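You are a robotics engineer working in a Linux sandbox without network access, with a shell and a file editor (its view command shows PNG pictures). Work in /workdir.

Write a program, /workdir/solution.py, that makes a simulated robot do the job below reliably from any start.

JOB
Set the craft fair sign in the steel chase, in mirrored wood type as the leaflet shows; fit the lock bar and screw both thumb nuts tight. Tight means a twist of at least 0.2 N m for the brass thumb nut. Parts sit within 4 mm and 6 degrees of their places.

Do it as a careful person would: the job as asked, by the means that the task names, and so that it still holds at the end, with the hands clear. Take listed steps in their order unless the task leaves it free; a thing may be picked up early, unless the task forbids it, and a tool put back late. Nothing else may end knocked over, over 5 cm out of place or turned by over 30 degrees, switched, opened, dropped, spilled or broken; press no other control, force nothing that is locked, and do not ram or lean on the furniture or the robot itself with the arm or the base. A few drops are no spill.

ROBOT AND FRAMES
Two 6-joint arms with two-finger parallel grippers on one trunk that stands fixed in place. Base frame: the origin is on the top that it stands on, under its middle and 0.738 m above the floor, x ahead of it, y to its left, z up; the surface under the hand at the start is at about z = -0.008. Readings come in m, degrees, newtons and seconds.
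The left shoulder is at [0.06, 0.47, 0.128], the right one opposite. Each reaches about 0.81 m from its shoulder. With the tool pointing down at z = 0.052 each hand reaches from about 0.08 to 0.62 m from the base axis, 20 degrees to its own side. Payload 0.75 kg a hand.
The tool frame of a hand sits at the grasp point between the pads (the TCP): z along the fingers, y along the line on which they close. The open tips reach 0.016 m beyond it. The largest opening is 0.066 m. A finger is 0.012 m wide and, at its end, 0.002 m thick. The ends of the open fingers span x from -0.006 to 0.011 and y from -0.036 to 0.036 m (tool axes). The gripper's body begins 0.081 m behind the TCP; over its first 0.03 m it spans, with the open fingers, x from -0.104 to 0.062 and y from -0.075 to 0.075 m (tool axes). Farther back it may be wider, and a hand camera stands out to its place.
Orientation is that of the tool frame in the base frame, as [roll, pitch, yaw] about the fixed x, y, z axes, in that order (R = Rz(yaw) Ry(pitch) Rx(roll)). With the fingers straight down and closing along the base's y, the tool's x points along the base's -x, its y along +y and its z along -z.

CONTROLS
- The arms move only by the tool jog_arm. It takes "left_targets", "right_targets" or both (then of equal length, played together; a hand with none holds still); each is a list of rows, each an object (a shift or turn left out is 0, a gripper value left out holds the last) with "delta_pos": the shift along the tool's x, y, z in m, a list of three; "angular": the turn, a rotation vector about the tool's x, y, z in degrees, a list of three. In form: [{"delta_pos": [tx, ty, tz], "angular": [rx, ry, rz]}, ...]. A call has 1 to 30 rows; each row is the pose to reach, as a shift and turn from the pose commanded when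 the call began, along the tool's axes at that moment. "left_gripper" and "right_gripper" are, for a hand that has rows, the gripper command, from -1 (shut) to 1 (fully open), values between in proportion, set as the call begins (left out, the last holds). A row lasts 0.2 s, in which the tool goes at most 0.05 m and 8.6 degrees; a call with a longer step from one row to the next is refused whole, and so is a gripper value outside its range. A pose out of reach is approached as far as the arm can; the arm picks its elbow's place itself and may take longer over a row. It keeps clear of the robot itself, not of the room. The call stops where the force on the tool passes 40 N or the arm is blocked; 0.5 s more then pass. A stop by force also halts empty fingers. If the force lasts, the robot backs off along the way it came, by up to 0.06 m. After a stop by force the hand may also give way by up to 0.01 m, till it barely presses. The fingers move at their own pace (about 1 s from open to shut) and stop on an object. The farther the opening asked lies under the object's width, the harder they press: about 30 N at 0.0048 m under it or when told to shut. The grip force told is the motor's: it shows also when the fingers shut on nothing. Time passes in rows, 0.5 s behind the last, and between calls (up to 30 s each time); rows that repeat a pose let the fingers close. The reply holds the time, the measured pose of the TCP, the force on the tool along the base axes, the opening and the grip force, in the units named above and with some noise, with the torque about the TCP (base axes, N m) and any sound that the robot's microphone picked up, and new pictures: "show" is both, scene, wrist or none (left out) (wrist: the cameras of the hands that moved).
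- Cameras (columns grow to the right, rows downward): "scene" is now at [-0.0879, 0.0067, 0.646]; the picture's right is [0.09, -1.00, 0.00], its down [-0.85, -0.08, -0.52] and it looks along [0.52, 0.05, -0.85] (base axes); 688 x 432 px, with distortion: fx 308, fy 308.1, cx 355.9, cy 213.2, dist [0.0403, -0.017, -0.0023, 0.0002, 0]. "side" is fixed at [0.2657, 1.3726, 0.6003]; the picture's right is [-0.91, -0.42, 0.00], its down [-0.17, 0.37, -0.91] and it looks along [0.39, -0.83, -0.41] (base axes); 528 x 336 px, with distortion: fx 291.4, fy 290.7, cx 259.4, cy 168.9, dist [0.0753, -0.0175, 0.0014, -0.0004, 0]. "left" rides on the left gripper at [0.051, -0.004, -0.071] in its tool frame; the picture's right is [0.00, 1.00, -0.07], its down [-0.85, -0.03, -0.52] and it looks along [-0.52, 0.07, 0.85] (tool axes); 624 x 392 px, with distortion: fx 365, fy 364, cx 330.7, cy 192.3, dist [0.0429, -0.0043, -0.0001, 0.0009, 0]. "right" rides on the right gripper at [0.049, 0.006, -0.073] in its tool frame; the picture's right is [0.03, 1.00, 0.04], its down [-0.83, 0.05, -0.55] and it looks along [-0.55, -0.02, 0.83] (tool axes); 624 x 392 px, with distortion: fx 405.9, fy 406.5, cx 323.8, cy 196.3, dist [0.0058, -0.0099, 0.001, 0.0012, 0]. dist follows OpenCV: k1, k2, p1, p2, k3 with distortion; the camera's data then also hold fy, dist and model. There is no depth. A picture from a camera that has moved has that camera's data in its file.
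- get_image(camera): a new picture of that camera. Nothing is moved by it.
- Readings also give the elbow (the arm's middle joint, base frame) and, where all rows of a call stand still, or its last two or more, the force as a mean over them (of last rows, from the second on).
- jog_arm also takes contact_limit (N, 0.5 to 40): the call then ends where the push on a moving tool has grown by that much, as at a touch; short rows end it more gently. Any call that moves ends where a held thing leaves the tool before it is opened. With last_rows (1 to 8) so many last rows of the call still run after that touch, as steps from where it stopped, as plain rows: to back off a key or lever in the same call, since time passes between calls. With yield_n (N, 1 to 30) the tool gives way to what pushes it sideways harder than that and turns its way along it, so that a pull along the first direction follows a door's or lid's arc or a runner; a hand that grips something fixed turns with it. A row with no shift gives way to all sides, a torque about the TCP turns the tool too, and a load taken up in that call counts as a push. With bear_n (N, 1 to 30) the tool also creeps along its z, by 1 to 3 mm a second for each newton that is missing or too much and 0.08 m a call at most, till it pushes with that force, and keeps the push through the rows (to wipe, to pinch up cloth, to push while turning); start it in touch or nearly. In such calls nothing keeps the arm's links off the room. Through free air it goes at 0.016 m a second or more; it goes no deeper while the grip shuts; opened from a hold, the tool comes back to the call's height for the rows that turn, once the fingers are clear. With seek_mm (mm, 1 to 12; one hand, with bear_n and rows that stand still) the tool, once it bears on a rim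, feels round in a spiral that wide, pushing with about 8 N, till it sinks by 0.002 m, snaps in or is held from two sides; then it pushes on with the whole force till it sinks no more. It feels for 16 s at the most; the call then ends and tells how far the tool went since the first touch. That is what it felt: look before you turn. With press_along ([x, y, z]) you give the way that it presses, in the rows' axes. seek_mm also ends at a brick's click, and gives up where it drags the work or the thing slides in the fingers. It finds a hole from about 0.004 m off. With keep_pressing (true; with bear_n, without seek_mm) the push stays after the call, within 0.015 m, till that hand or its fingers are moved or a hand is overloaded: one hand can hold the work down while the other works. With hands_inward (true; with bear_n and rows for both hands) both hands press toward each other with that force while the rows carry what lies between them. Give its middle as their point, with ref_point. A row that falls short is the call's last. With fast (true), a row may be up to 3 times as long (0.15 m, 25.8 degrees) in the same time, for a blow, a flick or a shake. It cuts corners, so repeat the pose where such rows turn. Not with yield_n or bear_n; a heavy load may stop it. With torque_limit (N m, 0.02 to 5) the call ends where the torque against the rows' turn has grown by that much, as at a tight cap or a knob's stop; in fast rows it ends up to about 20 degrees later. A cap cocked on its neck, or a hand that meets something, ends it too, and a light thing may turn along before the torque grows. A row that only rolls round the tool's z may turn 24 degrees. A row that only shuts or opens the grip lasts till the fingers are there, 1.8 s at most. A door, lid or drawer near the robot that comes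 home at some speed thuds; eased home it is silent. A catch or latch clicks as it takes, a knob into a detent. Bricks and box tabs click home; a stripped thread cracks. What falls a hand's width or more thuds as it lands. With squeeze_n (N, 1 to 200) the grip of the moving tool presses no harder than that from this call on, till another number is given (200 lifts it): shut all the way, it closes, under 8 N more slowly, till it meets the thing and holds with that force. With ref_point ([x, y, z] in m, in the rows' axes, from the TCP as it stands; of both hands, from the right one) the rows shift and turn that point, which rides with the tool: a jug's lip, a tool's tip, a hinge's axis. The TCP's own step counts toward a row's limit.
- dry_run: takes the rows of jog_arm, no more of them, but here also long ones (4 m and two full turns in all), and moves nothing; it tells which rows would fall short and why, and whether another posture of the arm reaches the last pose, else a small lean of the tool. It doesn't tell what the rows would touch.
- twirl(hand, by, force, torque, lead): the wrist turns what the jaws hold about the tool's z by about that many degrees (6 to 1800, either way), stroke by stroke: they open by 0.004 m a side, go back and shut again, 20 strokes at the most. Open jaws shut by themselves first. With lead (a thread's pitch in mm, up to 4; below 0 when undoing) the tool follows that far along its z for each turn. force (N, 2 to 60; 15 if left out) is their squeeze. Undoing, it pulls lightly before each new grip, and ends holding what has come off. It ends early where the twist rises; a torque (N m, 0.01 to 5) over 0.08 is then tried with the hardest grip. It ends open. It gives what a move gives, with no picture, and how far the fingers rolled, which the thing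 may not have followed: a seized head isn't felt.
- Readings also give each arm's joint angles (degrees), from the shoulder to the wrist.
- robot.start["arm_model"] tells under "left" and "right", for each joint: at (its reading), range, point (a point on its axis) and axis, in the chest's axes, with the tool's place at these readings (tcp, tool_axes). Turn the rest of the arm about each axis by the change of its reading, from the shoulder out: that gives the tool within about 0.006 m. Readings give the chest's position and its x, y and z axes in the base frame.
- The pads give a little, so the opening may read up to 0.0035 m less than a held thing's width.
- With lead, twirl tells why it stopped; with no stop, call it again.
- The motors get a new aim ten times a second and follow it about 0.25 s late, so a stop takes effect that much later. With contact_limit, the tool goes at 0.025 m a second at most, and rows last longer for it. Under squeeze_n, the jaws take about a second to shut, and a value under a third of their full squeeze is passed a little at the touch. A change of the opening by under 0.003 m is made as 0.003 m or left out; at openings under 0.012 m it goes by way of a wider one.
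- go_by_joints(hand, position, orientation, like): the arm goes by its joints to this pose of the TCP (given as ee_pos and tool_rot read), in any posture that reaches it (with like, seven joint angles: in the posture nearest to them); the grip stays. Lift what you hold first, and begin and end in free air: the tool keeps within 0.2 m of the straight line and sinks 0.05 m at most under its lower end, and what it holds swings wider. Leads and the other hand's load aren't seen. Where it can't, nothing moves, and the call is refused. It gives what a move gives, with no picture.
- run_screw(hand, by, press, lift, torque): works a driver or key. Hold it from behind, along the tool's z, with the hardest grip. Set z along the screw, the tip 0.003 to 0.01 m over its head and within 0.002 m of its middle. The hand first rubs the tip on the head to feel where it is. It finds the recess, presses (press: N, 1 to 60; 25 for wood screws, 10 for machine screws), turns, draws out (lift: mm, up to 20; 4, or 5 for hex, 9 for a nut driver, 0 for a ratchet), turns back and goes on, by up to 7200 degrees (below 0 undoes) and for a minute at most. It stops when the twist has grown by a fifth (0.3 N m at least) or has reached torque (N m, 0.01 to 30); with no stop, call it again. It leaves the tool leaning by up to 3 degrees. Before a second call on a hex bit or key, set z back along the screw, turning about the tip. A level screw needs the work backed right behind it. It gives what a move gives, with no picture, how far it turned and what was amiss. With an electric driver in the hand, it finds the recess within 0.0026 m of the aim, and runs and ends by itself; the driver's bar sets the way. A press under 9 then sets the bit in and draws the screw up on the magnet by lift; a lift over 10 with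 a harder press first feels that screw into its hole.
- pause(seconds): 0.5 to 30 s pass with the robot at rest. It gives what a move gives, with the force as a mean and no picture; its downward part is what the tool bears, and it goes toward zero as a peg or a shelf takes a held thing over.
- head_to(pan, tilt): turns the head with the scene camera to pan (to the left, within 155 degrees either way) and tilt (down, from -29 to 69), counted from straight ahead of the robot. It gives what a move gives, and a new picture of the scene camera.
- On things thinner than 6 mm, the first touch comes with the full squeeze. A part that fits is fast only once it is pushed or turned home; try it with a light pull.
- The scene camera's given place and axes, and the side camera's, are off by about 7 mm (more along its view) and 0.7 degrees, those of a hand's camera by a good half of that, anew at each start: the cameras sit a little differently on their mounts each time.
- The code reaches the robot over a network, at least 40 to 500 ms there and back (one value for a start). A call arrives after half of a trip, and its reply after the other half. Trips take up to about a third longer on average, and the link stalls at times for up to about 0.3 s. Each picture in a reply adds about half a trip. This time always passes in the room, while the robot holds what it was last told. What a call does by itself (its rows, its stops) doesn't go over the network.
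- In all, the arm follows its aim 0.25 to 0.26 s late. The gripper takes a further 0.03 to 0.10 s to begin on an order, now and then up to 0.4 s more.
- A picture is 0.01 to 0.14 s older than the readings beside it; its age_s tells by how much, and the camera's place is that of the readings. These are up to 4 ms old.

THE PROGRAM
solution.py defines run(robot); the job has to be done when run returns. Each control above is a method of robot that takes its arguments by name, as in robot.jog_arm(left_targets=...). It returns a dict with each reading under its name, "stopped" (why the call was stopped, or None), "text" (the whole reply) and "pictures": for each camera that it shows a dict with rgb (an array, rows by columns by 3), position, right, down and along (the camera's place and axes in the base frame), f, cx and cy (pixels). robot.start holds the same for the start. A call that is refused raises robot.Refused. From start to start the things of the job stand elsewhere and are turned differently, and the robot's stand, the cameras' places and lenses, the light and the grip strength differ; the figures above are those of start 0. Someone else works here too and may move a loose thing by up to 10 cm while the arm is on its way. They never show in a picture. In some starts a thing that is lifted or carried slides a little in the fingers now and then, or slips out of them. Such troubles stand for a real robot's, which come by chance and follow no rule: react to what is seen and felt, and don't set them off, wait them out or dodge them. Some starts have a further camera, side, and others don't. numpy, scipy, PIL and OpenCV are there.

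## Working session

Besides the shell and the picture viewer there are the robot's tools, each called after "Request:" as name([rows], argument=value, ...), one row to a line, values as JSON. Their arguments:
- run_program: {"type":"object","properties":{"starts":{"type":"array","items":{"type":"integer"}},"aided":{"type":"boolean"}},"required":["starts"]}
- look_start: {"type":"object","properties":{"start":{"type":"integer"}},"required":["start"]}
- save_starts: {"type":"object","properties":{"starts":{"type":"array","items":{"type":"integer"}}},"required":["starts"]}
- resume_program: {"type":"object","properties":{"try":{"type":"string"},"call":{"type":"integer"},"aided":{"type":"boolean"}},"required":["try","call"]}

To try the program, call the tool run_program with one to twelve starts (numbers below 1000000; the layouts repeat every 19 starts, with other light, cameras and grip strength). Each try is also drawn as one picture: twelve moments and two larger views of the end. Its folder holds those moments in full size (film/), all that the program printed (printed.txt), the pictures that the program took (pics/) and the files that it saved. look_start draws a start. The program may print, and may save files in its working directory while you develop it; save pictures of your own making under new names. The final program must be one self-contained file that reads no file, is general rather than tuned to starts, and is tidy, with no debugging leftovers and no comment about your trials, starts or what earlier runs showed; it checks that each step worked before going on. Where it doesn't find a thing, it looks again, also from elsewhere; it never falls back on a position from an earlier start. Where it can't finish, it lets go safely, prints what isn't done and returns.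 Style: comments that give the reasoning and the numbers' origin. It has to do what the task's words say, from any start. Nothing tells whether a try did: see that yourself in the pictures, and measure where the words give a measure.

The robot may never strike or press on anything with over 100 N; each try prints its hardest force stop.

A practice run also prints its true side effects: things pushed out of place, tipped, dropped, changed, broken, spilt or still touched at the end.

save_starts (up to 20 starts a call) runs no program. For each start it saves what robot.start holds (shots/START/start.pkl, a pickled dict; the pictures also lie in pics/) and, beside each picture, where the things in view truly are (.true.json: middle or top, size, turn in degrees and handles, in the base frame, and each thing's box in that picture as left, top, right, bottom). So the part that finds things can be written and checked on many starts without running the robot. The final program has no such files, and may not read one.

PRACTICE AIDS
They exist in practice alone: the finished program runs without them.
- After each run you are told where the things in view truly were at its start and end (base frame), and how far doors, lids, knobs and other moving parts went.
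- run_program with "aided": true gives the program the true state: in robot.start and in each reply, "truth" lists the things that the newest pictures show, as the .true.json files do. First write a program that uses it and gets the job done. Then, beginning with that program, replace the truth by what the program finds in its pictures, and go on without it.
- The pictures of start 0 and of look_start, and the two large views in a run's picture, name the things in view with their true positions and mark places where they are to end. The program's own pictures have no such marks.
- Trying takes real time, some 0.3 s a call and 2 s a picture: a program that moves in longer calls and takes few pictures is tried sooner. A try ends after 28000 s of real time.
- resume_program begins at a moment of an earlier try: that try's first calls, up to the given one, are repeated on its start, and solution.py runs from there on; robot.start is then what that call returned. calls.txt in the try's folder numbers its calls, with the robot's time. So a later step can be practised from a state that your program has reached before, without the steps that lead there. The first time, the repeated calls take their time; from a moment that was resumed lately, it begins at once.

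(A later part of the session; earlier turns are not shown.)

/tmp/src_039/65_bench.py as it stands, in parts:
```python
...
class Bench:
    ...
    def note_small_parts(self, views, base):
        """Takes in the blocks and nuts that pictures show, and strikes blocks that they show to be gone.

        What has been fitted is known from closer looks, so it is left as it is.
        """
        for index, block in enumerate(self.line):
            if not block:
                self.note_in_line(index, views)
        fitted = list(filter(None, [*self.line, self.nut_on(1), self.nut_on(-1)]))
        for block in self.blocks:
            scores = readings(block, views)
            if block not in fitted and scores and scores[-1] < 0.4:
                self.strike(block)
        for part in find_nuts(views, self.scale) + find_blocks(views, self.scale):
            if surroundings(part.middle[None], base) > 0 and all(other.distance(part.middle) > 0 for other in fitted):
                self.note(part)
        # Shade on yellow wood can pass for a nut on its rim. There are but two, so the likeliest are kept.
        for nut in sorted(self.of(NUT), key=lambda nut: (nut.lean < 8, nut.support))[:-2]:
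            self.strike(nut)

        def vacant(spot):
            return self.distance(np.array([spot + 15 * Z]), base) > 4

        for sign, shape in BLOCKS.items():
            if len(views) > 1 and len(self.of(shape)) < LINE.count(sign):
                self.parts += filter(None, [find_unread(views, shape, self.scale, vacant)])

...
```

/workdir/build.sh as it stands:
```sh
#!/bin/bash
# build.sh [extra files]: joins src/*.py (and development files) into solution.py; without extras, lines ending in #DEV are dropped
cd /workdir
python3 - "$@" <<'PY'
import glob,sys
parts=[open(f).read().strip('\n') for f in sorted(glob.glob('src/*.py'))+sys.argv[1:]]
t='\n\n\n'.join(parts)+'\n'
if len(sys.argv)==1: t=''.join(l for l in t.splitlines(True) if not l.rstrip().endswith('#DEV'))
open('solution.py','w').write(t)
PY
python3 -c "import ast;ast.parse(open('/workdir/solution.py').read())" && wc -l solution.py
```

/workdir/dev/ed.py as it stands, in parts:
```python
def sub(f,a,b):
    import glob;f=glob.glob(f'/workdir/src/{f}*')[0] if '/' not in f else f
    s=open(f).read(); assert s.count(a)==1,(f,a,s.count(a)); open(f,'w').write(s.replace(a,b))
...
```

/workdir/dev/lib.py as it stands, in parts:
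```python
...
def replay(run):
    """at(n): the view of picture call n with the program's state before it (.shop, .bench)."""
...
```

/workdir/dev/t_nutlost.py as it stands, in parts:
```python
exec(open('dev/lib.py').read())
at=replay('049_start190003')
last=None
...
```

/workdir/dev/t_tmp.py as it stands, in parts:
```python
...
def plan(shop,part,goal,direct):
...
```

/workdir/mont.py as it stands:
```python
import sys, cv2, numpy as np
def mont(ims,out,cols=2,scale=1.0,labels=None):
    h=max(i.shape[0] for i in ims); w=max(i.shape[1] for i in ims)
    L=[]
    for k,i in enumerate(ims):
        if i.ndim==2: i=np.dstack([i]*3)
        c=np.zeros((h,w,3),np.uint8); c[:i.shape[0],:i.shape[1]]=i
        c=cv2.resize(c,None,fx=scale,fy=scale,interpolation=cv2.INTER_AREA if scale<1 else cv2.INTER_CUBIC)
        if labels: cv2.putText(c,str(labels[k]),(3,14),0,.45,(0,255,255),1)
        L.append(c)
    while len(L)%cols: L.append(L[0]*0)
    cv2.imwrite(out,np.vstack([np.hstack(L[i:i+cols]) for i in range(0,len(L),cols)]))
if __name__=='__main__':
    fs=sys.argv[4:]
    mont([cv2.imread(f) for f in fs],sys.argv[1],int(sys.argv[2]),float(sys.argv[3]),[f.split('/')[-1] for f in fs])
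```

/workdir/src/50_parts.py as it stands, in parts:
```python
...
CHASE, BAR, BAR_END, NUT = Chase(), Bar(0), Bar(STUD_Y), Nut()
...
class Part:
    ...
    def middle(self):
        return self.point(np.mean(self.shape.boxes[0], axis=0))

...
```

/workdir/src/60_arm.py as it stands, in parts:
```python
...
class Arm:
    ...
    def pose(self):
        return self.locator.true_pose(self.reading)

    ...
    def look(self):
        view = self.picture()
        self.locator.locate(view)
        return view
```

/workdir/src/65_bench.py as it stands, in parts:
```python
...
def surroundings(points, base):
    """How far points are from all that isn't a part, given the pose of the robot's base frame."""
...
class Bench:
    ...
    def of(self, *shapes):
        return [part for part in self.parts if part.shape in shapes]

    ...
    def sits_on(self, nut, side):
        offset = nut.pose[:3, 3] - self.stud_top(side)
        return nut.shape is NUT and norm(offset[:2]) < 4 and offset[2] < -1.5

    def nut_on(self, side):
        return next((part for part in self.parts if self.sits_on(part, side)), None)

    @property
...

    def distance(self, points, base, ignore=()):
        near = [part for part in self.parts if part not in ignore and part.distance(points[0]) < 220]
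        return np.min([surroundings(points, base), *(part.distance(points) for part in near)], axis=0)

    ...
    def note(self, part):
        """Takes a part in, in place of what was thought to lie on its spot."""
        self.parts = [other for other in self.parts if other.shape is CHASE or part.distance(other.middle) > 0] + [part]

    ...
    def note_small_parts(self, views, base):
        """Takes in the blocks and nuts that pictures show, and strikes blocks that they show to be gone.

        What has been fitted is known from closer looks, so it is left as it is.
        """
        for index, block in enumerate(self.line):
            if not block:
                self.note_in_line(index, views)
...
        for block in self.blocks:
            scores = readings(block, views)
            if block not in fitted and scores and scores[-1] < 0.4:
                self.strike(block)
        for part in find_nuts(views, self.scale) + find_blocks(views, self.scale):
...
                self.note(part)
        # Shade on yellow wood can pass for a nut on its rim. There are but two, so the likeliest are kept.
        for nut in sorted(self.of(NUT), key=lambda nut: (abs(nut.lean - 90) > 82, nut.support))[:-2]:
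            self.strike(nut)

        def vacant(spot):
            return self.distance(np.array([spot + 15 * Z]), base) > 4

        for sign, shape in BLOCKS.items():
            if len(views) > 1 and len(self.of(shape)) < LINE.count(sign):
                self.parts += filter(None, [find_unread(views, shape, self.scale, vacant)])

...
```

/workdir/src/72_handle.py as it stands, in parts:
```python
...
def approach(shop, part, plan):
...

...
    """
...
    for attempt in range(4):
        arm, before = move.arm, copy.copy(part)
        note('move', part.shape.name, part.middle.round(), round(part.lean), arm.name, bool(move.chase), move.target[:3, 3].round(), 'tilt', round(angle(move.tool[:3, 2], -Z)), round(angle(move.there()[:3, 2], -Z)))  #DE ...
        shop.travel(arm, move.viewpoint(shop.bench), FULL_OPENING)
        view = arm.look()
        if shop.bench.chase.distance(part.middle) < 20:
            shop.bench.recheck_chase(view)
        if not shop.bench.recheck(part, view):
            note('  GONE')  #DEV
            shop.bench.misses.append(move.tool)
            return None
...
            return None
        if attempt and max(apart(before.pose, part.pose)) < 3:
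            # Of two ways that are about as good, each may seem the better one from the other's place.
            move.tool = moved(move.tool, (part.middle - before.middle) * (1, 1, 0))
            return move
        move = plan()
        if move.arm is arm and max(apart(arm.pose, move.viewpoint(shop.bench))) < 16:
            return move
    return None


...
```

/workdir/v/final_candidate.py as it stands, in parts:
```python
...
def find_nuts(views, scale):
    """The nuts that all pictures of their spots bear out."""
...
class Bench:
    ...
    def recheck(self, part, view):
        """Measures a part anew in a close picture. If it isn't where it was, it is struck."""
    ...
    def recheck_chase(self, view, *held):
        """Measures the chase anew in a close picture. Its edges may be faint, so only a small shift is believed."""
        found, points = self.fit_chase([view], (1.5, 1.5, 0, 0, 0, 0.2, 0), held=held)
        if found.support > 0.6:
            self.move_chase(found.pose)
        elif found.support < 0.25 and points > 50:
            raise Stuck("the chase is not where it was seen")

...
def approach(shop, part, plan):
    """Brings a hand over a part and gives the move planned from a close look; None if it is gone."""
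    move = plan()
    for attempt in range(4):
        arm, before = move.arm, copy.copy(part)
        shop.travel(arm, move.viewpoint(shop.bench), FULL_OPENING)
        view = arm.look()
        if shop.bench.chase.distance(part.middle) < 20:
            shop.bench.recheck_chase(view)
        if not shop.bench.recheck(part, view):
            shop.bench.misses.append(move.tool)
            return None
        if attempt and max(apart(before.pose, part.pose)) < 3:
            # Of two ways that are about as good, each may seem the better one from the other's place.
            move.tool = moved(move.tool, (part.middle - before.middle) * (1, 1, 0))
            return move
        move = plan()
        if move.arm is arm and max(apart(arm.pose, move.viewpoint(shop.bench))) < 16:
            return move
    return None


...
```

```bash
cd /workdir && grep -n "fitted" src/65_bench.py src/72_handle.py; cat dev/ed.py; python3 - <<'E'
exec(open('dev/ed.py').read())
sub('65','''        return next((part for part in self.parts if self.sits_on(part, side)), None)
''','''        return next((part for part in self.parts if self.sits_on(part, side)), None)

    @property
    def fitted(self):
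        """The blocks in the line and the nuts on the studs."""
        return list(filter(None, [*self.line, self.nut_on(1), self.nut_on(-1)]))
''')
sub('65','''        fitted = list(filter(None, [*self.line, self.nut_on(1), self.nut_on(-1)]))
        for block''','''        fitted = self.fitted
        for block''')
sub('65','''            if surroundings(part.middle[None], base) > 0 and all(other.distance(part.middle) > 0 for other in fitted):
                self.note(part)
''','''            # From afar a nut's height may come out a centimetre wrong.
            known = any(other.distance(part.middle) <= 8 * (part.shape is other.shape is NUT) for other in fitted)
            if surroundings(part.middle[None], base) > 0 and not known:
                self.note(part)
''')
sub('72','''    """Brings a hand over a part and gives the move planned from a close look; None if it is gone."""
    move = plan()
''','''    """Brings a hand over a part and gives the move planned from a close look.

    Gives None if the part is gone, or if it passed for a loose one and turns out to be fitted.
    """
    move, loose = plan(), part not in shop.bench.fitted
''')
sub('72','''            shop.bench.misses.append(move.tool)
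            return None
''','''            shop.bench.misses.append(move.tool)
            return None
        if loose and part in shop.bench.fitted:
            note('  FITTED')  #DEV
            return None
''')
E
grep -n "class Part" -A45 src/50_parts.py | head -80
cat > dev/t_nutlost2.py <<'E'
exec(open('dev/lib.py').read())
at=replay('049_start190003')
calls=[n for n in at.calls if 572<n<=607]
V=[at(n) for n in calls[-6:]]
sh=at.shop(607); b=sh.bench
print('before',[(p.pose[:3,3].round(1)) for p in b.of(NUT)])
print('found',[(p.pose[:3,3].round(1),round(p.lean)) for p in find_nuts(V,b.scale)])
b.note_small_parts(V,sh.base)
print('after',[(p.pose[:3,3].round(1)) for p in b.of(NUT)], sum(map(bool,b.line)))
E
python3 dev/t_nutlost2.py
```

```text
src/65_bench.py:138:        What has been fitted is known from closer looks, so it is left as it is.
src/65_bench.py:143:        fitted = list(filter(None, [*self.line, self.nut_on(1), self.nut_on(-1)]))
src/65_bench.py:146:            if block not in fitted and scores and scores[-1] < 0.4:
src/65_bench.py:149:            if surroundings(part.middle[None], base) > 0 and all(other.distance(part.middle) > 0 for other in fitted):
def sub(f,a,b):
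    import glob;f=glob.glob(f'/workdir/src/{f}*')[0] if '/' not in f else f
    s=open(f).read(); assert s.count(a)==1,(f,a,s.count(a)); open(f,'w').write(s.replace(a,b))
def between(f,a,b,new):
    import glob;f=glob.glob(f'/workdir/src/{f}*')[0] if '/' not in f else f
    s=open(f).read(); i=s.index(a); j=s.index(b,i) if b else len(s); open(f,'w').write(s[:i]+new+s[j:])
173:class Part:
174-    """A shape at a pose. Support is the share of its outline that the pictures bore out.
175-
176-    Of an unread block only the wood has been seen, and on which side its sign is. Of a packed one
177-    only the sign counts, as its neighbours hide its edges.
178-    """
179-
180-    shape: object
181-    pose: np.ndarray
182-    scale: float
183-    support: float = 0
184-    unread: bool = False
185-    packed: bool = False
186-
187-    def point(self, nominal):
188-        return carry(self.pose, self.scale * np.array(nominal))
189-
190-    @property
191-    def middle(self):
192-        return self.point(np.mean(self.shape.boxes[0], axis=0))
193-
194-    @property
195-    def face(self):
196-        """The middle of its top."""
197-        return self.point(self.shape.boxes[0][1] * Z)
198-
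199-    def body(self, spacing=1000):
200-        """Points that fill its main box; just the corners if no spacing is given."""
201-        return self.point(lattice(*self.shape.boxes[0], spacing))
202-
203-    @property
204-    def lean(self):
205-        return angle(self.pose[:3, 2], Z)
206-
207-    def legible(self, view):
208-        return isinstance(self.shape, Block) and not self.unread and unit(view.eye - self.face) @ self.pose[:3, 2] > 0.6
209-
210-    def showing(self, views):
211-        return [view for view in views
212-                if view.shows(self.body(10)).mean() > 0.7 and unit(view.eye - self.middle)[2] > 0.3]
213-
214-    def distance(self, points):
215-        local = carry(inverse(self.pose), points)
216-        distances = [box_distance(local, self.scale * low, self.scale * high) for low, high in self.shape.boxes]
217-        return np.min(distances, axis=0)
218-
before [array([-68.1, 162.9,  21. ])]
found [(array([-69. , 161.1,  30.3]), 5)]
after [array([-68.1, 162.9,  21. ])] 10
```

```bash
cd /workdir && cat > dev/t_nutlost3.py <<'E'
exec(open('dev/lib.py').read())
at=replay('049_start190003')
v=at(609); b=v.bench
p=b.of(NUT)[1]; print('loose before',p not in b.fitted)
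b.recheck_chase(v); print(b.recheck(p,v),'fitted after',p in b.fitted,len(b.of(NUT)))
E
python3 dev/t_nutlost3.py; ./build.sh && awk 'length>120' solution.py | wc -l; grep -n "#DEV\|pickle\|open(\|[^._a-z]note(" solution.py; python3 -m pyflakes solution.py 2>&1 | head; diff v/final_candidate.py solution.py | head -150; cp solution.py v/final_candidate2.py
```

```text
loose before True
  chase [-0.32  0.29 -0.06] 0.94 56
True fitted after True 1
2662 solution.py
0
1575:    def note(self, part):
python3.13: No module named pyflakes
672c672
<         self.grips = (Y, BLOCK_LENGTH), (X, self.width)
---
>         self.grips = (Y, BLOCK_LENGTH), (X, self.width), (Z, BLOCK_TOP)
735c735
<     grips = [(turn(Z, yaw)[:3, 0], NUT_WIDTH) for yaw in range(0, 180, 30)]
---
>     grips = [(turn(Z, yaw)[:3, 0], NUT_WIDTH) for yaw in range(0, 180, 30)] + [(Z, NUT_TOP)]
1555a1556,1560
>     @property
>     def fitted(self):
>         """The blocks in the line and the nuts on the studs."""
>         return list(filter(None, [*self.line, self.nut_on(1), self.nut_on(-1)]))
> 
1594c1599
<         fitted = list(filter(None, [*self.line, self.nut_on(1), self.nut_on(-1)]))
---
>         fitted = self.fitted
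1600c1605,1607
<             if surroundings(part.middle[None], base) > 0 and all(other.distance(part.middle) > 0 for other in fitted):
---
>             # From afar a nut's height may come out a centimetre wrong.
>             known = any(other.distance(part.middle) <= 8 * (part.shape is other.shape is NUT) for other in fitted)
>             if surroundings(part.middle[None], base) > 0 and not known:
1926,1927c1933,1934
<     A part that lies face down gets as far as its side. One that is hemmed in beside the board may
<     have to be lifted onto the board as it lies.
---
>     A part that lies face down gets as far as its side. One on its side may first have to be carried
>     as it lies to where a hand has room to tilt.
1938,1940c1945
<         if not move.possible(bench, move.tool):
<             continue
<         if part.lean > 60 and ground(part.middle) < 0:
---
>         if part.lean > 60:
1949c1954,1965
<     return [way[1:] for way in sorted(ways, key=lambda way: way[0])]
---
>     ways.sort(key=lambda way: way[0])
>     return ((move, axes) for _, move, axes in ways if move.possible(bench, move.tool))
> 
> 
> def can_be_righted(bench, arms, part):
>     """Whether a hand could turn a part toward face up, even if it settles 10 mm or 15 degrees off."""
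>     errors = np.diag([10, 10, 0, 0, 0, 15 * DEGREE])[[0, 1, 5]]
>     for error in (*errors, *-errors):
>         _, axes = next(rightings(bench, arms, replace(part, pose=nudge(part.pose, error))), (None, part.pose))
>         if angle(axes[:3, 2], Z) > part.lean - 30:
>             return False
>     return True
1955c1971,1972
<     That rights a part that leans or lies on its side, and hands one over to the other arm.
---
>     That rights a part that leans or lies on its side, and hands one over to the other arm. What
>     can't be got face up in one move is put where the next move can turn it further.
1968,1969c1985,1987
<             fits = lies_free(rest, lain) and move.possible(rest, move.there())
<             if fits and (lain.lean > 60 or onward(rest, toppled(lain))):
---
>             if not lies_free(rest, lain) or not move.possible(rest, move.there()):
>                 continue
>             if can_be_righted(rest, shop.arms, toppled(lain)) if lain.lean > 60 else onward(rest, toppled(lain)):
1985,1986c2003,2007
<     """Brings a hand over a part and gives the move planned from a close look; None if it is gone."""
<     move = plan()
---
>     """Brings a hand over a part and gives the move planned from a close look.
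> 
>     Gives None if the part is gone, or if it passed for a loose one and turns out to be fitted.
>     """
>     move, loose = plan(), part not in shop.bench.fitted
1994a2016,2017
>             return None
>         if loose and part in shop.bench.fitted:
```

Request:
run_program(starts=[855002,855003,855006,855008,855010,855012,855013,855014,855015,855016,855017,855018])

```text
start 855002: the program ran to its end; ended at 1376 s after 597 calls; force stops 0; side effects: none; picture: runs/050_start855002/film.png
truly, at the start (base frame, m): steel type chase middle [0.316, 0.048, 0.027], turned -86.0 degrees; letter r block middle [0.223, 0.291, 0.022], turned -33.0 degrees; letter i block middle [0.175, 0.337, 0.017], turned -91.0 degrees; letter a block middle [0.276, -0.209, 0.022], turned -179.0 degrees; letter f block middle [0.275, 0.284, 0.022], turned 58.0 degrees; flower block middle [0.303, -0.314, 0.022], turned 146.0 degrees; letter t block middle [0.354, 0.435, 0.022], turned 56.0 degrees; letter f block middle [0.41, -0.268, 0.022], turned -6.0 degrees; letter a block middle [0.392, -0.207, 0.022], turned 164.0 degrees; letter r block middle [0.166, -0.031, 0.01], turned 174.0 degrees; letter c block middle [0.275, 0.408, 0.022], turned -108.0 degrees; lock bar middle [0.22, 0.055, 0.017], turned -91.0 degrees; brass thumb nut middle [0.43, -0.002, 0.019], turned 78.0 degrees; brass thumb nut middle [0.443, 0.034, 0.019], turned -40.0 degrees; blue work board middle [0.355, 0.062, 0.005], turned -90.0 degrees; typesetting leaflet middle [0.667, 0.029, 0.132], turned -90.0 degrees
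truly, at the end (base frame, m): steel type chase middle [0.316, 0.048, 0.027], turned -86.0 degrees; letter r block middle [0.313, 0.159, 0.032], turned -86.0 degrees; letter i block middle [0.314, 0.139, 0.032], turned 94.0 degrees; letter a block middle [0.316, 0.118, 0.032], turned -86.0 degrees; letter f block middle [0.317, 0.093, 0.032], turned -86.0 degrees; flower block middle [0.319, 0.067, 0.032], turned -86.0 degrees; letter t block middle [0.321, 0.04, 0.032], turned -86.0 degrees; letter f block middle [0.323, 0.018, 0.032], turned -86.0 degrees; letter a block middle [0.324, -0.007, 0.032], turned -86.0 degrees; letter r block middle [0.326, -0.034, 0.032], turned -86.0 degrees; letter c block middle [0.328, -0.062, 0.032], turned -86.0 degrees; lock bar middle [0.291, 0.047, 0.027], turned -86.0 degrees; brass thumb nut middle [0.303, -0.117, 0.04], turned 38.0 degrees; brass thumb nut middle [0.281, 0.21, 0.04], turned 158.0 degrees; purple t-shirt middle [0.343, -0.482, 0.032], its own corners (two of the hem, then the upper outer ends) [[0.256, -0.492, 0.001], [0.33, -0.477, 0.001], [0.391, -0.58, 0.0], [0.283, -0.408, 0.0]], the middle of its top edge [0.431, -0.506, 0.001], 21% lying open; blue work board middle [0.356, 0.062, 0.005], turned -90.0 degrees
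The sign is set, the lock bar is on and both thumb nuts are tight.

start 855003: the program ran to its end; ended at 1401 s after 583 calls; force stops 0; side effects: none; picture: runs/050_start855003/film.png
truly, at the start (base frame, m): steel type chase middle [0.295, 0.097, 0.026], turned -90.0 degrees; letter r block middle [0.205, 0.397, 0.021], turned 74.0 degrees; letter i block middle [0.223, 0.443, 0.021], turned -157.0 degrees; letter a block middle [0.331, -0.151, 0.021], turned -171.0 degrees; letter f block middle [0.455, 0.318, 0.021], turned -165.0 degrees; flower block middle [0.332, -0.33, 0.021], turned -66.0 degrees; letter t block middle [0.271, -0.299, 0.021], turned 109.0 degrees; letter f block middle [0.193, 0.299, 0.021], turned -128.0 degrees; letter a block middle [0.318, 0.496, 0.021], turned -80.0 degrees; letter r block middle [0.268, -0.176, 0.021], turned -91.0 degrees; letter c block middle [0.318, -0.254, 0.021], turned 1.0 degrees; lock bar middle [0.2, 0.038, 0.016], turned 90.0 degrees; brass thumb nut middle [0.456, 0.171, 0.018], turned -130.0 degrees; brass thumb nut middle [0.476, 0.007, 0.018], turned 148.0 degrees; blue work board middle [0.339, 0.096, 0.004], turned -90.0 degrees; typesetting leaflet middle [0.652, 0.115, 0.131], turned -93.0 degrees
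truly, at the end (base frame, m): steel type chase middle [0.295, 0.097, 0.026], turned -91.0 degrees; letter r block middle [0.301, 0.206, 0.031], turned -91.0 degrees; letter i block middle [0.3, 0.187, 0.031], turned -91.0 degrees; letter a block middle [0.3, 0.166, 0.031], turned -91.0 degrees; letter f block middle [0.299, 0.066, 0.031], turned -91.0 degrees; flower block middle [0.3, 0.115, 0.031], turned 89.0 degrees; letter t block middle [0.299, 0.088, 0.031], turned -91.0 degrees; letter f block middle [0.3, 0.141, 0.031], turned -91.0 degrees; letter a block middle [0.299, 0.041, 0.031], turned -91.0 degrees; letter r block middle [0.299, 0.014, 0.031], turned -91.0 degrees; letter c block middle [0.298, -0.012, 0.031], turned -91.0 degrees; lock bar middle [0.271, 0.097, 0.025], turned 89.0 degrees; brass thumb nut middle [0.273, 0.26, 0.039], turned -77.0 degrees; brass thumb nut middle [0.269, -0.066, 0.039], turned -4.0 degrees; purple t-shirt middle [0.308, -0.468, 0.031], its own corners (two of the hem, then the upper outer ends) [[0.221, -0.476, 0.0], [0.295, -0.462, 0.0], [0.354, -0.567, -0.001], [0.25, -0.392, -0.001]], the middle of its top edge [0.396, -0.494, 0.0], 21% lying open; blue work board middle [0.339, 0.096, 0.004], turned -91.0 degrees
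The sign is set, the lock bar is on and both thumb nuts are tight.

start 855006: the program ran to its end; ended at 1876 s after 803 calls; force stops 0; side effects: none; picture: runs/050_start855006/film.png
truly, at the start (base frame, m): steel type chase middle [0.329, 0.096, 0.027], turned -93.0 degrees; letter r block middle [0.295, -0.231, 0.022], turned 12.0 degrees; letter i block middle [0.197, 0.501, 0.022], turned 80.0 degrees; letter a block middle [0.241, -0.319, 0.022], turned 53.0 degrees; letter f block middle [0.361, 0.499, 0.022], turned -91.0 degrees; flower block middle [0.348, -0.228, 0.022], turned 149.0 degrees; letter t block middle [0.189, 0.306, 0.022], turned -36.0 degrees; letter f block middle [0.314, 0.468, 0.022], turned 82.0 degrees; letter a block middle [0.251, 0.412, 0.022], turned -145.0 degrees; letter r block middle [0.163, -0.202, 0.012], turned -126.0 degrees; letter c block middle [0.378, -0.295, 0.022], turned 44.0 degrees; lock bar middle [0.226, 0.097, 0.017], turned 93.0 degrees; brass thumb nut middle [0.436, -0.073, 0.019], turned -91.0 degrees; brass thumb nut middle [0.463, 0.095, 0.019], turned 165.0 degrees; blue work board middle [0.361, 0.101, 0.005], turned -88.0 degrees; typesetting leaflet middle [0.654, 0.087, 0.132], turned -91.0 degrees
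truly, at the end (base frame, m): steel type chase middle [0.329, 0.096, 0.027], turned -93.0 degrees; letter r block middle [0.339, 0.206, 0.032], turned -93.0 degrees; letter i block middle [0.338, 0.186, 0.032], turned -93.0 degrees; letter a block middle [0.33, 0.041, 0.032], turned -93.0 degrees; letter f block middle [0.331, 0.065, 0.032], turned -93.0 degrees; flower block middle [0.334, 0.114, 0.032], turned 87.0 degrees; letter t block middle [0.332, 0.087, 0.032], turned -93.0 degrees; letter f block middle [0.335, 0.14, 0.032], turned -93.0 degrees; letter a block middle [0.337, 0.165, 0.032], turned -93.0 degrees; letter r block middle [0.328, 0.013, 0.032], turned -93.0 degrees; letter c block middle [0.327, -0.013, 0.032], turned -93.0 degrees; lock bar middle [0.305, 0.098, 0.026], turned 87.0 degrees; brass thumb nut middle [0.314, 0.261, 0.039], turned -45.0 degrees; brass thumb nut middle [0.295, -0.065, 0.039], turned -63.0 degrees; purple t-shirt middle [0.352, -0.464, 0.031], its own corners (two of the hem, then the upper outer ends) [[0.265, -0.475, 0.0], [0.339, -0.459, 0.0], [0.402, -0.561, 0.0], [0.291, -0.39, 0.0]], the middle of its top edge [0.441, -0.487, 0.001], 21% lying open; blue work board middle [0.361, 0.101, 0.005], turned -88.0 degrees
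The sign is set, the lock bar is on and both thumb nuts are tight.

start 855008: the program ran to its end; ended at 1548 s after 613 calls; force stops 0; side effects: none; picture: runs/050_start855008/film.png
truly, at the start (base frame, m): steel type chase middle [0.327, 0.098, 0.024], turned -80.0 degrees; letter r block middle [0.296, -0.289, 0.019], turned 30.0 degrees; letter i block middle [0.311, 0.464, 0.019], turned 122.0 degrees; letter a block middle [0.387, -0.254, 0.019], turned -33.0 degrees; letter f block middle [0.403, 0.387, 0.019], turned 134.0 degrees; flower block middle [0.211, -0.247, 0.019], turned -52.0 degrees; letter t block middle [0.234, 0.495, 0.019], turned 80.0 degrees; letter f block middle [0.395, -0.185, 0.019], turned 74.0 degrees; letter a block middle [0.228, 0.317, 0.019], turned 59.0 degrees; letter r block middle [0.273, -0.223, 0.019], turned 30.0 degrees; letter c block middle [0.263, 0.377, 0.019], turned 28.0 degrees; lock bar middle [0.238, 0.082, 0.013], turned 94.0 degrees; brass thumb nut middle [0.402, 0.159, 0.015], turned -52.0 degrees; brass thumb nut middle [0.474, -0.062, 0.015], turned 122.0 degrees; blue work board middle [0.359, 0.092, 0.001], turned -89.0 degrees; typesetting leaflet middle [0.668, 0.067, 0.128], turned -91.0 degrees
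truly, at the end (base frame, m): steel type chase middle [0.326, 0.098, 0.024], turned -80.0 degrees; letter r block middle [0.345, 0.013, 0.029], turned -80.0 degrees; letter i block middle [0.313, 0.191, 0.029], turned 100.0 degrees; letter a block middle [0.34, 0.041, 0.029], turned -80.0 degrees; letter f block middle [0.321, 0.144, 0.029], turned -80.0 degrees; flower block middle [0.326, 0.117, 0.029], turned -80.0 degrees; letter t block middle [0.331, 0.089, 0.029], turned -80.0 degrees; letter f block middle [0.335, 0.067, 0.029], turned -80.0 degrees; letter a block middle [0.317, 0.169, 0.029], turned -80.0 degrees; letter r block middle [0.31, 0.211, 0.029], turned -80.0 degrees; letter c block middle [0.35, -0.014, 0.029], turned -79.0 degrees; lock bar middle [0.301, 0.094, 0.023], turned 100.0 degrees; brass thumb nut middle [0.271, 0.261, 0.037], turned 53.0 degrees; brass thumb nut middle [0.331, -0.075, 0.037], turned -28.0 degrees; purple t-shirt middle [0.347, -0.474, 0.028], its own corners (two of the hem, then the upper outer ends) [[0.26, -0.484, -0.003], [0.334, -0.469, -0.003], [0.396, -0.572, -0.004], [0.286, -0.4, -0.004]], the middle of its top edge [0.436, -0.498, -0.003], 21% lying open; blue work board middle [0.359, 0.092, 0.001], turned -89.0 degrees
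The sign is set, the lock bar is on and both thumb nuts are tight.

start 855010: the program ran to its end; ended at 1735 s after 688 calls; force stops 0; side effects: none; picture: runs/050_start855010/film.png
truly, at the start (base frame, m): steel type chase middle [0.324, 0.176, 0.024], turned -94.0 degrees; letter r block middle [0.352, -0.18, 0.019], turned 86.0 degrees; letter i block middle [0.215, 0.567, 0.019], turned -149.0 degrees; letter a block middle [0.399, -0.202, 0.019], turned 158.0 degrees; letter f block middle [0.329, 0.547, 0.019], turned -79.0 degrees; flower block middle [0.327, -0.284, 0.015], turned 16.0 degrees; letter t block middle [0.234, -0.255, 0.019], turned -76.0 degrees; letter f block middle [0.27, 0.426, 0.019], turned -174.0 degrees; letter a block middle [0.213, 0.496, 0.019], turned 1.0 degrees; letter r block middle [0.308, -0.09, 0.019], turned 33.0 degrees; letter c block middle [0.207, 0.43, 0.019], turned 87.0 degrees; lock bar middle [0.175, 0.155, 0.006], turned -90.0 degrees; brass thumb nut middle [0.504, 0.108, 0.015], turned -137.0 degrees; brass thumb nut middle [0.46, -0.031, 0.015], turned -67.0 degrees; blue work board middle [0.367, 0.158, 0.001], turned -90.0 degrees; purple t-shirt middle [0.341, -0.406, 0.028], its own corners (two of the hem, then the upper outer ends) [[0.254, -0.415, -0.004], [0.328, -0.401, -0.003], [0.388, -0.505, -0.004], [0.282, -0.331, -0.004]], the middle of its top edge [0.429, -0.431, -0.003], 21% lying open
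truly, at the end (base frame, m): steel type chase middle [0.324, 0.177, 0.024], turned -94.0 degrees; letter r block middle [0.322, 0.089, 0.029], turned -94.0 degrees; letter i block middle [0.335, 0.27, 0.029], turned -94.0 degrees; letter a block middle [0.324, 0.118, 0.029], turned -94.0 degrees; letter f block middle [0.326, 0.144, 0.029], turned -94.0 degrees; flower block middle [0.33, 0.195, 0.029], turned 86.0 degrees; letter t block middle [0.328, 0.167, 0.029], turned -94.0 degrees; letter f block middle [0.331, 0.223, 0.029], turned -94.0 degrees; letter a block middle [0.333, 0.248, 0.029], turned -94.0 degrees; letter r block middle [0.336, 0.291, 0.029], turned -94.0 degrees; letter c block middle [0.321, 0.061, 0.029], turned -94.0 degrees; lock bar middle [0.299, 0.179, 0.023], turned -94.0 degrees; brass thumb nut middle [0.31, 0.349, 0.037], turned -56.0 degrees; brass thumb nut middle [0.287, 0.007, 0.037], turned -171.0 degrees; purple t-shirt middle [0.341, -0.406, 0.028], its own corners (two of the hem, then the upper outer ends) [[0.254, -0.415, -0.004], [0.328, -0.401, -0.004], [0.388, -0.505, -0.004], [0.282, -0.331, -0.004]], the middle of its top edge [0.429, -0.431, -0.003], 21% lying open; blue work board middle [0.367, 0.158, 0.001], turned -90.0 degrees
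The sign is set, the lock bar is on and both thumb nuts are tight.

start 855012: the program ran to its end; ended at 1620 s after 646 calls; force stops 0; side effects: none; picture: runs/050_start855012/film.png
truly, at the start (base frame, m): steel type chase middle [0.321, 0.028, 0.025], turned -93.0 degrees; letter r block middle [0.384, -0.285, 0.021], turned 125.0 degrees; letter i block middle [0.293, 0.392, 0.021], turned 136.0 degrees; letter a block middle [0.146, -0.143, 0.012], turned 59.0 degrees; letter f block middle [0.363, 0.422, 0.021], turned -171.0 degrees; flower block middle [0.324, -0.239, 0.021], turned 5.0 degrees; letter t block middle [0.195, 0.321, 0.021], turned 133.0 degrees; letter f block middle [0.236, -0.276, 0.021], turned -111.0 degrees; letter a block middle [0.157, 0.257, 0.009], turned -70.0 degrees; letter r block middle [0.215, -0.319, 0.021], turned 145.0 degrees; letter c block middle [0.3, 0.297, 0.021], turned 175.0 degrees; lock bar middle [0.232, 0.047, 0.015], turned 94.0 degrees; brass thumb nut middle [0.467, -0.058, 0.017], turned 144.0 degrees; brass thumb nut middle [0.452, 0.07, 0.017], turned 51.0 degrees; blue work board middle [0.353, 0.049, 0.004], turned -92.0 degrees; typesetting leaflet middle [0.648, 0.042, 0.13], turned -91.0 degrees
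truly, at the end (base frame, m): steel type chase middle [0.321, 0.028, 0.025], turned -93.0 degrees; letter r block middle [0.33, 0.137, 0.03], turned -93.0 degrees; letter i block middle [0.329, 0.118, 0.03], turned 87.0 degrees; letter a block middle [0.323, -0.027, 0.03], turned -93.0 degrees; letter f block middle [0.327, 0.072, 0.03], turned -93.0 degrees; flower block middle [0.326, 0.046, 0.03], turned 87.0 degrees; letter t block middle [0.324, 0.019, 0.03], turned -93.0 degrees; letter f block middle [0.323, -0.002, 0.03], turned -93.0 degrees; letter a block middle [0.328, 0.097, 0.03], turned -93.0 degrees; letter r block middle [0.321, -0.054, 0.03], turned -93.0 degrees; letter c block middle [0.32, -0.082, 0.03], turned -93.0 degrees; lock bar middle [0.297, 0.029, 0.025], turned 87.0 degrees; brass thumb nut middle [0.289, -0.133, 0.038], turned 71.0 degrees; brass thumb nut middle [0.304, 0.192, 0.038], turned -24.0 degrees; purple t-shirt middle [0.308, -0.514, 0.03], its own corners (two of the hem, then the upper outer ends) [[0.22, -0.519, -0.001], [0.295, -0.508, -0.001], [0.351, -0.614, -0.001], [0.251, -0.437, -0.001]], the middle of its top edge [0.395, -0.542, 0.0], 21% lying open; blue work board middle [0.353, 0.049, 0.004], turned -92.0 degrees
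The sign is set, the lock bar is on and both thumb nuts are tight.

start 855013: the program ran to its end; ended at 1398 s after 530 calls; force stops 0; side effects: none; picture: runs/050_start855013/film.png
truly, at the start (base frame, m): steel type chase middle [0.286, 0.115, 0.025], turned -91.0 degrees; letter r block middle [0.383, -0.156, 0.02], turned -123.0 degrees; letter i block middle [0.267, 0.494, 0.02], turned 153.0 degrees; letter a block middle [0.181, -0.254, 0.02], turned -141.0 degrees; letter f block middle [0.423, 0.313, 0.02], turned -94.0 degrees; flower block middle [0.253, 0.341, 0.02], turned -70.0 degrees; letter t block middle [0.147, 0.293, 0.008], turned 146.0 degrees; letter f block middle [0.376, -0.21, 0.02], turned -107.0 degrees; letter a block middle [0.286, 0.433, 0.02], turned -139.0 degrees; letter r block middle [0.184, -0.154, 0.02], turned 130.0 degrees; letter c block middle [0.267, -0.108, 0.02], turned 123.0 degrees; lock bar middle [0.211, 0.094, 0.015], turned 91.0 degrees; brass thumb nut middle [0.378, 0.06, 0.017], turned 95.0 degrees; brass thumb nut middle [0.398, 0.145, 0.017], turned 84.0 degrees; blue work board middle [0.346, 0.095, 0.003], turned -90.0 degrees; typesetting leaflet middle [0.632, 0.098, 0.129], turned -90.0 degrees
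truly, at the end (base frame, m): steel type chase middle [0.286, 0.115, 0.025], turned -91.0 degrees; letter r block middle [0.292, 0.228, 0.03], turned -91.0 degrees; letter i block middle [0.292, 0.207, 0.03], turned 89.0 degrees; letter a block middle [0.29, 0.057, 0.03], turned -91.0 degrees; letter f block middle [0.291, 0.16, 0.03], turned -91.0 degrees; flower block middle [0.291, 0.133, 0.03], turned -91.0 degrees; letter t block middle [0.29, 0.105, 0.03], turned -91.0 degrees; letter f block middle [0.29, 0.083, 0.03], turned -91.0 degrees; letter a block middle [0.291, 0.186, 0.03], turned -91.0 degrees; letter r block middle [0.289, 0.029, 0.03], turned -91.0 degrees; letter c block middle [0.289, 0.002, 0.03], turned -91.0 degrees; lock bar middle [0.261, 0.116, 0.024], turned 89.0 degrees; brass thumb nut middle [0.259, -0.054, 0.038], turned 49.0 degrees; brass thumb nut middle [0.263, 0.284, 0.038], turned -28.0 degrees; purple t-shirt middle [0.322, -0.469, 0.029], its own corners (two of the hem, then the upper outer ends) [[0.235, -0.478, -0.002], [0.309, -0.464, -0.002], [0.369, -0.568, -0.002], [0.263, -0.395, -0.002]], the middle of its top edge [0.41, -0.495, -0.002], 21% lying open; blue work board middle [0.346, 0.095, 0.003], turned -90.0 degrees
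The sign is set, the lock bar is on and both thumb nuts are tight.

start 855014: the program ran to its end; ended at 1800 s after 781 calls; force stops 0; side effects: none; picture: runs/050_start855014/film.png
truly, at the start (base frame, m): steel type chase middle [0.32, 0.204, 0.026], turned -85.0 degrees; letter r block middle [0.177, 0.591, 0.021], turned -33.0 degrees; letter i block middle [0.257, 0.446, 0.021], turned -149.0 degrees; letter a block middle [0.41, -0.169, 0.021], turned -132.0 degrees; letter f block middle [0.289, 0.526, 0.021], turned -56.0 degrees; flower block middle [0.294, -0.201, 0.021], turned -111.0 degrees; letter t block middle [0.214, 0.525, 0.021], turned 28.0 degrees; letter f block middle [0.167, -0.198, 0.009], turned -15.0 degrees; letter a block middle [0.23, 0.58, 0.021], turned -12.0 degrees; letter r block middle [0.221, -0.181, 0.021], turned -21.0 degrees; letter c block middle [0.41, -0.018, 0.021], turned 38.0 degrees; lock bar middle [0.227, 0.192, 0.016], turned 88.0 degrees; brass thumb nut middle [0.431, 0.255, 0.018], turned -174.0 degrees; brass thumb nut middle [0.435, 0.077, 0.018], turned -172.0 degrees; blue work board middle [0.35, 0.203, 0.004], turned -88.0 degrees; typesetting leaflet middle [0.648, 0.222, 0.131], turned -86.0 degrees
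truly, at the end (base frame, m): steel type chase middle [0.32, 0.204, 0.026], turned -86.0 degrees; letter r block middle [0.316, 0.317, 0.031], turned -86.0 degrees; letter a block middle [0.329, 0.148, 0.031], turned -86.0 degrees; letter f block middle [0.321, 0.25, 0.031], turned -86.0 degrees; flower block middle [0.323, 0.223, 0.031], turned 94.0 degrees; letter t block middle [0.325, 0.195, 0.031], turned -86.0 degrees; letter f block middle [0.327, 0.173, 0.031], turned -86.0 degrees; letter a block middle [0.319, 0.275, 0.031], turned -86.0 degrees; letter r block middle [0.331, 0.119, 0.031], turned -86.0 degrees; letter c block middle [0.333, 0.092, 0.031], turned -86.0 degrees; lock bar middle [0.296, 0.202, 0.026], turned 94.0 degrees; brass thumb nut middle [0.282, 0.37, 0.039], turned -147.0 degrees; brass thumb nut middle [0.308, 0.035, 0.039], turned 39.0 degrees; purple t-shirt middle [0.339, -0.361, 0.03], its own corners (two of the hem, then the upper outer ends) [[0.253, -0.372, -0.001], [0.326, -0.356, -0.001], [0.389, -0.459, -0.001], [0.278, -0.288, -0.001]], the middle of its top edge [0.428, -0.385, 0.0], 21% lying open; blue work board middle [0.35, 0.203, 0.004], turned -88.0 degrees; typesetting leaflet middle [0.648, 0.222, 0.131], turned -86.0 degrees
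The sign is set, the lock bar is on and both thumb nuts are tight.

start 855015: the program ran to its end; ended at 1511 s after 634 calls; force stops 0; side effects: none; picture: runs/050_start855015/film.png
truly, at the start (base frame, m): steel type chase middle [0.327, 0.199, 0.026], turned -89.0 degrees; letter r block middle [0.178, -0.186, 0.01], turned 105.0 degrees; letter i block middle [0.183, 0.595, 0.016], turned -61.0 degrees; letter a block middle [0.274, 0.579, 0.022], turned -46.0 degrees; letter f block middle [0.331, 0.458, 0.022], turned 157.0 degrees; flower block middle [0.376, -0.034, 0.022], turned -146.0 degrees; letter t block middle [0.366, 0.59, 0.022], turned 95.0 degrees; letter f block middle [0.368, -0.204, 0.022], turned 24.0 degrees; letter a block middle [0.227, 0.516, 0.022], turned 9.0 degrees; letter c block middle [0.334, -0.136, 0.022], turned -86.0 degrees; lock bar middle [0.236, 0.198, 0.016], turned 92.0 degrees; brass thumb nut middle [0.509, 0.36, 0.018], turned 115.0 degrees; brass thumb nut middle [0.477, 0.235, 0.018], turned -116.0 degrees; purple t-shirt middle [0.352, -0.365, 0.031], its own corners (two of the hem, then the upper outer ends) [[0.265, -0.375, 0.0], [0.339, -0.36, 0.0], [0.4, -0.463, 0.0], [0.292, -0.291, 0.0]], the middle of its top edge [0.441, -0.389, 0.0], 21% lying open; blue work board middle [0.371, 0.2, 0.005], turned -89.0 degrees; typesetting leaflet middle [0.681, 0.22, 0.131], turned -89.0 degrees
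truly, at the end (base frame, m): steel type chase middle [0.327, 0.199, 0.026], turned -89.0 degrees; letter r block middle [0.33, 0.309, 0.031], turned -89.0 degrees; letter i block middle [0.33, 0.289, 0.031], turned 91.0 degrees; letter a block middle [0.332, 0.143, 0.031], turned -89.0 degrees; letter f block middle [0.331, 0.243, 0.031], turned -89.0 degrees; flower block middle [0.331, 0.217, 0.031], turned 91.0 degrees; letter t block middle [0.331, 0.19, 0.031], turned -89.0 degrees; letter f block middle [0.332, 0.168, 0.031], turned -89.0 degrees; letter a block middle [0.33, 0.268, 0.031], turned -89.0 degrees; letter r block middle [0.332, 0.116, 0.031], turned -89.0 degrees; letter c block middle [0.333, 0.09, 0.031], turned -89.0 degrees; lock bar middle [0.302, 0.198, 0.026], turned 91.0 degrees; brass thumb nut middle [0.3, 0.362, 0.039], turned -148.0 degrees; brass thumb nut middle [0.305, 0.035, 0.039], turned 164.0 degrees; purple t-shirt middle [0.352, -0.365, 0.031], its own corners (two of the hem, then the upper outer ends) [[0.265, -0.375, 0.0], [0.339, -0.36, 0.0], [0.4, -0.463, 0.0], [0.292, -0.291, 0.0]], the middle of its top edge [0.441, -0.389, 0.0], 21% lying open; blue work board middle [0.371, 0.2, 0.005], turned -89.0 degrees
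The sign is set, the lock bar is on and both thumb nuts are tight.

start 855016: the program ran to its end; ended at 1632 s after 580 calls; force stops 0; side effects: none; picture: runs/050_start855016/film.png
truly, at the start (base frame, m): steel type chase middle [0.322, 0.145, 0.027], turned -95.0 degrees; letter r block middle [0.285, 0.362, 0.023], turned 115.0 degrees; letter i block middle [0.22, 0.422, 0.023], turned -34.0 degrees; letter a block middle [0.272, -0.164, 0.023], turned 159.0 degrees; letter f block middle [0.435, 0.456, 0.023], turned 110.0 degrees; flower block middle [0.39, -0.131, 0.023], turned 72.0 degrees; letter t block middle [0.273, -0.238, 0.023], turned -118.0 degrees; letter f block middle [0.35, -0.248, 0.023], turned -121.0 degrees; letter a block middle [0.34, 0.531, 0.023], turned 38.0 degrees; letter r block middle [0.154, -0.065, 0.013], turned -133.0 degrees; letter c block middle [0.227, 0.512, 0.023], turned 147.0 degrees; lock bar middle [0.231, 0.136, 0.017], turned 85.0 degrees; brass thumb nut middle [0.427, 0.184, 0.019], turned 76.0 degrees; brass thumb nut middle [0.456, -0.023, 0.019], turned -151.0 degrees; blue work board middle [0.353, 0.144, 0.006], turned -92.0 degrees; typesetting leaflet middle [0.669, 0.166, 0.132], turned -94.0 degrees
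truly, at the end (base frame, m): steel type chase middle [0.322, 0.145, 0.027], turned -95.0 degrees; letter r block middle [0.335, 0.252, 0.032], turned -95.0 degrees; letter i block middle [0.333, 0.232, 0.032], turned 85.0 degrees; letter a block middle [0.321, 0.091, 0.032], turned -95.0 degrees; letter f block middle [0.329, 0.188, 0.032], turned -95.0 degrees; flower block middle [0.327, 0.163, 0.032], turned 85.0 degrees; letter t block middle [0.325, 0.136, 0.032], turned -95.0 degrees; letter f block middle [0.323, 0.115, 0.032], turned -95.0 degrees; letter a block middle [0.331, 0.212, 0.032], turned -95.0 degrees; letter r block middle [0.319, 0.064, 0.032], turned -95.0 degrees; letter c block middle [0.317, 0.037, 0.032], turned -95.0 degrees; lock bar middle [0.299, 0.147, 0.027], turned 85.0 degrees; brass thumb nut middle [0.311, 0.306, 0.04], turned 124.0 degrees; brass thumb nut middle [0.285, -0.011, 0.04], turned 11.0 degrees; purple t-shirt middle [0.31, -0.419, 0.032], its own corners (two of the hem, then the upper outer ends) [[0.222, -0.425, 0.001], [0.297, -0.413, 0.001], [0.353, -0.519, 0.001], [0.253, -0.342, 0.001]], the middle of its top edge [0.397, -0.447, 0.002], 21% lying open; blue work board middle [0.353, 0.144, 0.006], turned -92.0 degrees
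The sign is set, the lock bar is on and both thumb nuts are tight.

start 855017: the program ran to its end; ended at 1236 s after 538 calls; force stops 0; side effects: none; picture: runs/050_start855017/film.png
truly, at the start (base frame, m): steel type chase middle [0.354, 0.076, 0.019], turned -92.0 degrees; letter r block middle [0.233, 0.44, 0.014], turned 107.0 degrees; letter i block middle [0.355, 0.424, 0.014], turned 83.0 degrees; letter a block middle [0.265, -0.209, 0.014], turned 64.0 degrees; letter f block middle [0.321, 0.304, 0.014], turned -129.0 degrees; flower block middle [0.23, -0.279, 0.014], turned -22.0 degrees; letter t block middle [0.465, 0.304, 0.014], turned 58.0 degrees; letter f block middle [0.368, -0.336, 0.014], turned -108.0 degrees; letter a block middle [0.243, 0.37, 0.014], turned 105.0 degrees; letter r block middle [0.195, -0.139, 0.014], turned -40.0 degrees; letter c block middle [0.279, -0.306, 0.014], turned -80.0 degrees; lock bar middle [0.233, 0.077, 0.009], turned 90.0 degrees; brass thumb nut middle [0.483, -0.028, 0.011], turned -57.0 degrees; brass thumb nut middle [0.472, 0.257, 0.011], turned -162.0 degrees; blue work board middle [0.368, 0.074, -0.003], turned -91.0 degrees; typesetting leaflet middle [0.658, 0.138, 0.123], turned -91.0 degrees
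truly, at the end (base frame, m): steel type chase middle [0.354, 0.076, 0.019], turned -92.0 degrees; letter r block middle [0.363, 0.19, 0.024], turned -92.0 degrees; letter i block middle [0.363, 0.169, 0.024], turned 88.0 degrees; letter a block middle [0.356, 0.017, 0.024], turned -92.0 degrees; letter f block middle [0.36, 0.122, 0.024], turned -92.0 degrees; flower block middle [0.359, 0.094, 0.024], turned -92.0 degrees; letter t block middle [0.358, 0.066, 0.024], turned -92.0 degrees; letter f block middle [0.357, 0.043, 0.024], turned -92.0 degrees; letter a block middle [0.362, 0.147, 0.024], turned -92.0 degrees; letter r block middle [0.354, -0.013, 0.024], turned -93.0 degrees; letter c block middle [0.353, -0.04, 0.024], turned -93.0 degrees; lock bar middle [0.329, 0.077, 0.019], turned 88.0 degrees; brass thumb nut middle [0.321, -0.094, 0.032], turned 29.0 degrees; brass thumb nut middle [0.336, 0.247, 0.032], turned 170.0 degrees; purple t-shirt middle [0.329, -0.489, 0.023], its own corners (two of the hem, then the upper outer ends) [[0.242, -0.496, -0.008], [0.316, -0.484, -0.008], [0.374, -0.589, -0.008], [0.272, -0.413, -0.008]], the middle of its top edge [0.417, -0.517, -0.008], 21% lying open; blue work board middle [0.368, 0.074, -0.003], turned -91.0 degrees
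The sign is set, the lock bar is on and both thumb nuts are tight.

start 855018: the program ran to its end; ended at 1332 s after 542 calls; force stops 0; side effects: none; picture: runs/050_start855018/film.png
truly, at the start (base frame, m): steel type chase middle [0.32, 0.082, 0.024], turned -87.0 degrees; letter r block middle [0.369, -0.314, 0.019], turned -24.0 degrees; letter i block middle [0.214, 0.395, 0.019], turned 88.0 degrees; letter a block middle [0.28, -0.23, 0.019], turned 118.0 degrees; letter f block middle [0.404, 0.4, 0.019], turned 51.0 degrees; flower block middle [0.452, -0.254, 0.019], turned 79.0 degrees; letter t block middle [0.313, -0.153, 0.019], turned -154.0 degrees; letter f block middle [0.291, 0.3, 0.019], turned 75.0 degrees; letter a block middle [0.381, -0.153, 0.019], turned -101.0 degrees; letter r block middle [0.228, 0.3, 0.019], turned -66.0 degrees; letter c block middle [0.287, 0.353, 0.019], turned 108.0 degrees; lock bar middle [0.234, 0.067, 0.013], turned 96.0 degrees; brass thumb nut middle [0.386, 0.312, 0.015], turned -55.0 degrees; brass thumb nut middle [0.405, 0.163, 0.015], turned 107.0 degrees; blue work board middle [0.364, 0.084, 0.001], turned -87.0 degrees; typesetting leaflet middle [0.678, 0.103, 0.128], turned -88.0 degrees
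truly, at the end (base frame, m): steel type chase middle [0.32, 0.082, 0.024], turned -87.0 degrees; letter r block middle [0.328, -0.005, 0.029], turned -87.0 degrees; letter i block middle [0.32, 0.177, 0.029], turned -87.0 degrees; letter a block middle [0.327, 0.024, 0.029], turned -87.0 degrees; letter f block middle [0.326, 0.05, 0.029], turned -87.0 degrees; flower block middle [0.324, 0.102, 0.029], turned 93.0 degrees; letter t block middle [0.325, 0.073, 0.029], turned -87.0 degrees; letter f block middle [0.323, 0.129, 0.029], turned -87.0 degrees; letter a block middle [0.321, 0.155, 0.029], turned -87.0 degrees; letter r block middle [0.32, 0.198, 0.029], turned -87.0 degrees; letter c block middle [0.33, -0.034, 0.029], turned -87.0 degrees; lock bar middle [0.295, 0.08, 0.023], turned 93.0 degrees; brass thumb nut middle [0.287, 0.252, 0.037], turned -77.0 degrees; brass thumb nut middle [0.302, -0.09, 0.037], turned -98.0 degrees; purple t-shirt middle [0.372, -0.485, 0.028], its own corners (two of the hem, then the upper outer ends) [[0.285, -0.499, -0.003], [0.359, -0.481, -0.003], [0.424, -0.582, -0.004], [0.309, -0.414, -0.004]], the middle of its top edge [0.461, -0.506, -0.003], 21% lying open; blue work board middle [0.364, 0.084, 0.001], turned -87.0 degrees
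The sign is set, the lock bar is on and both thumb nuts are tight.
```

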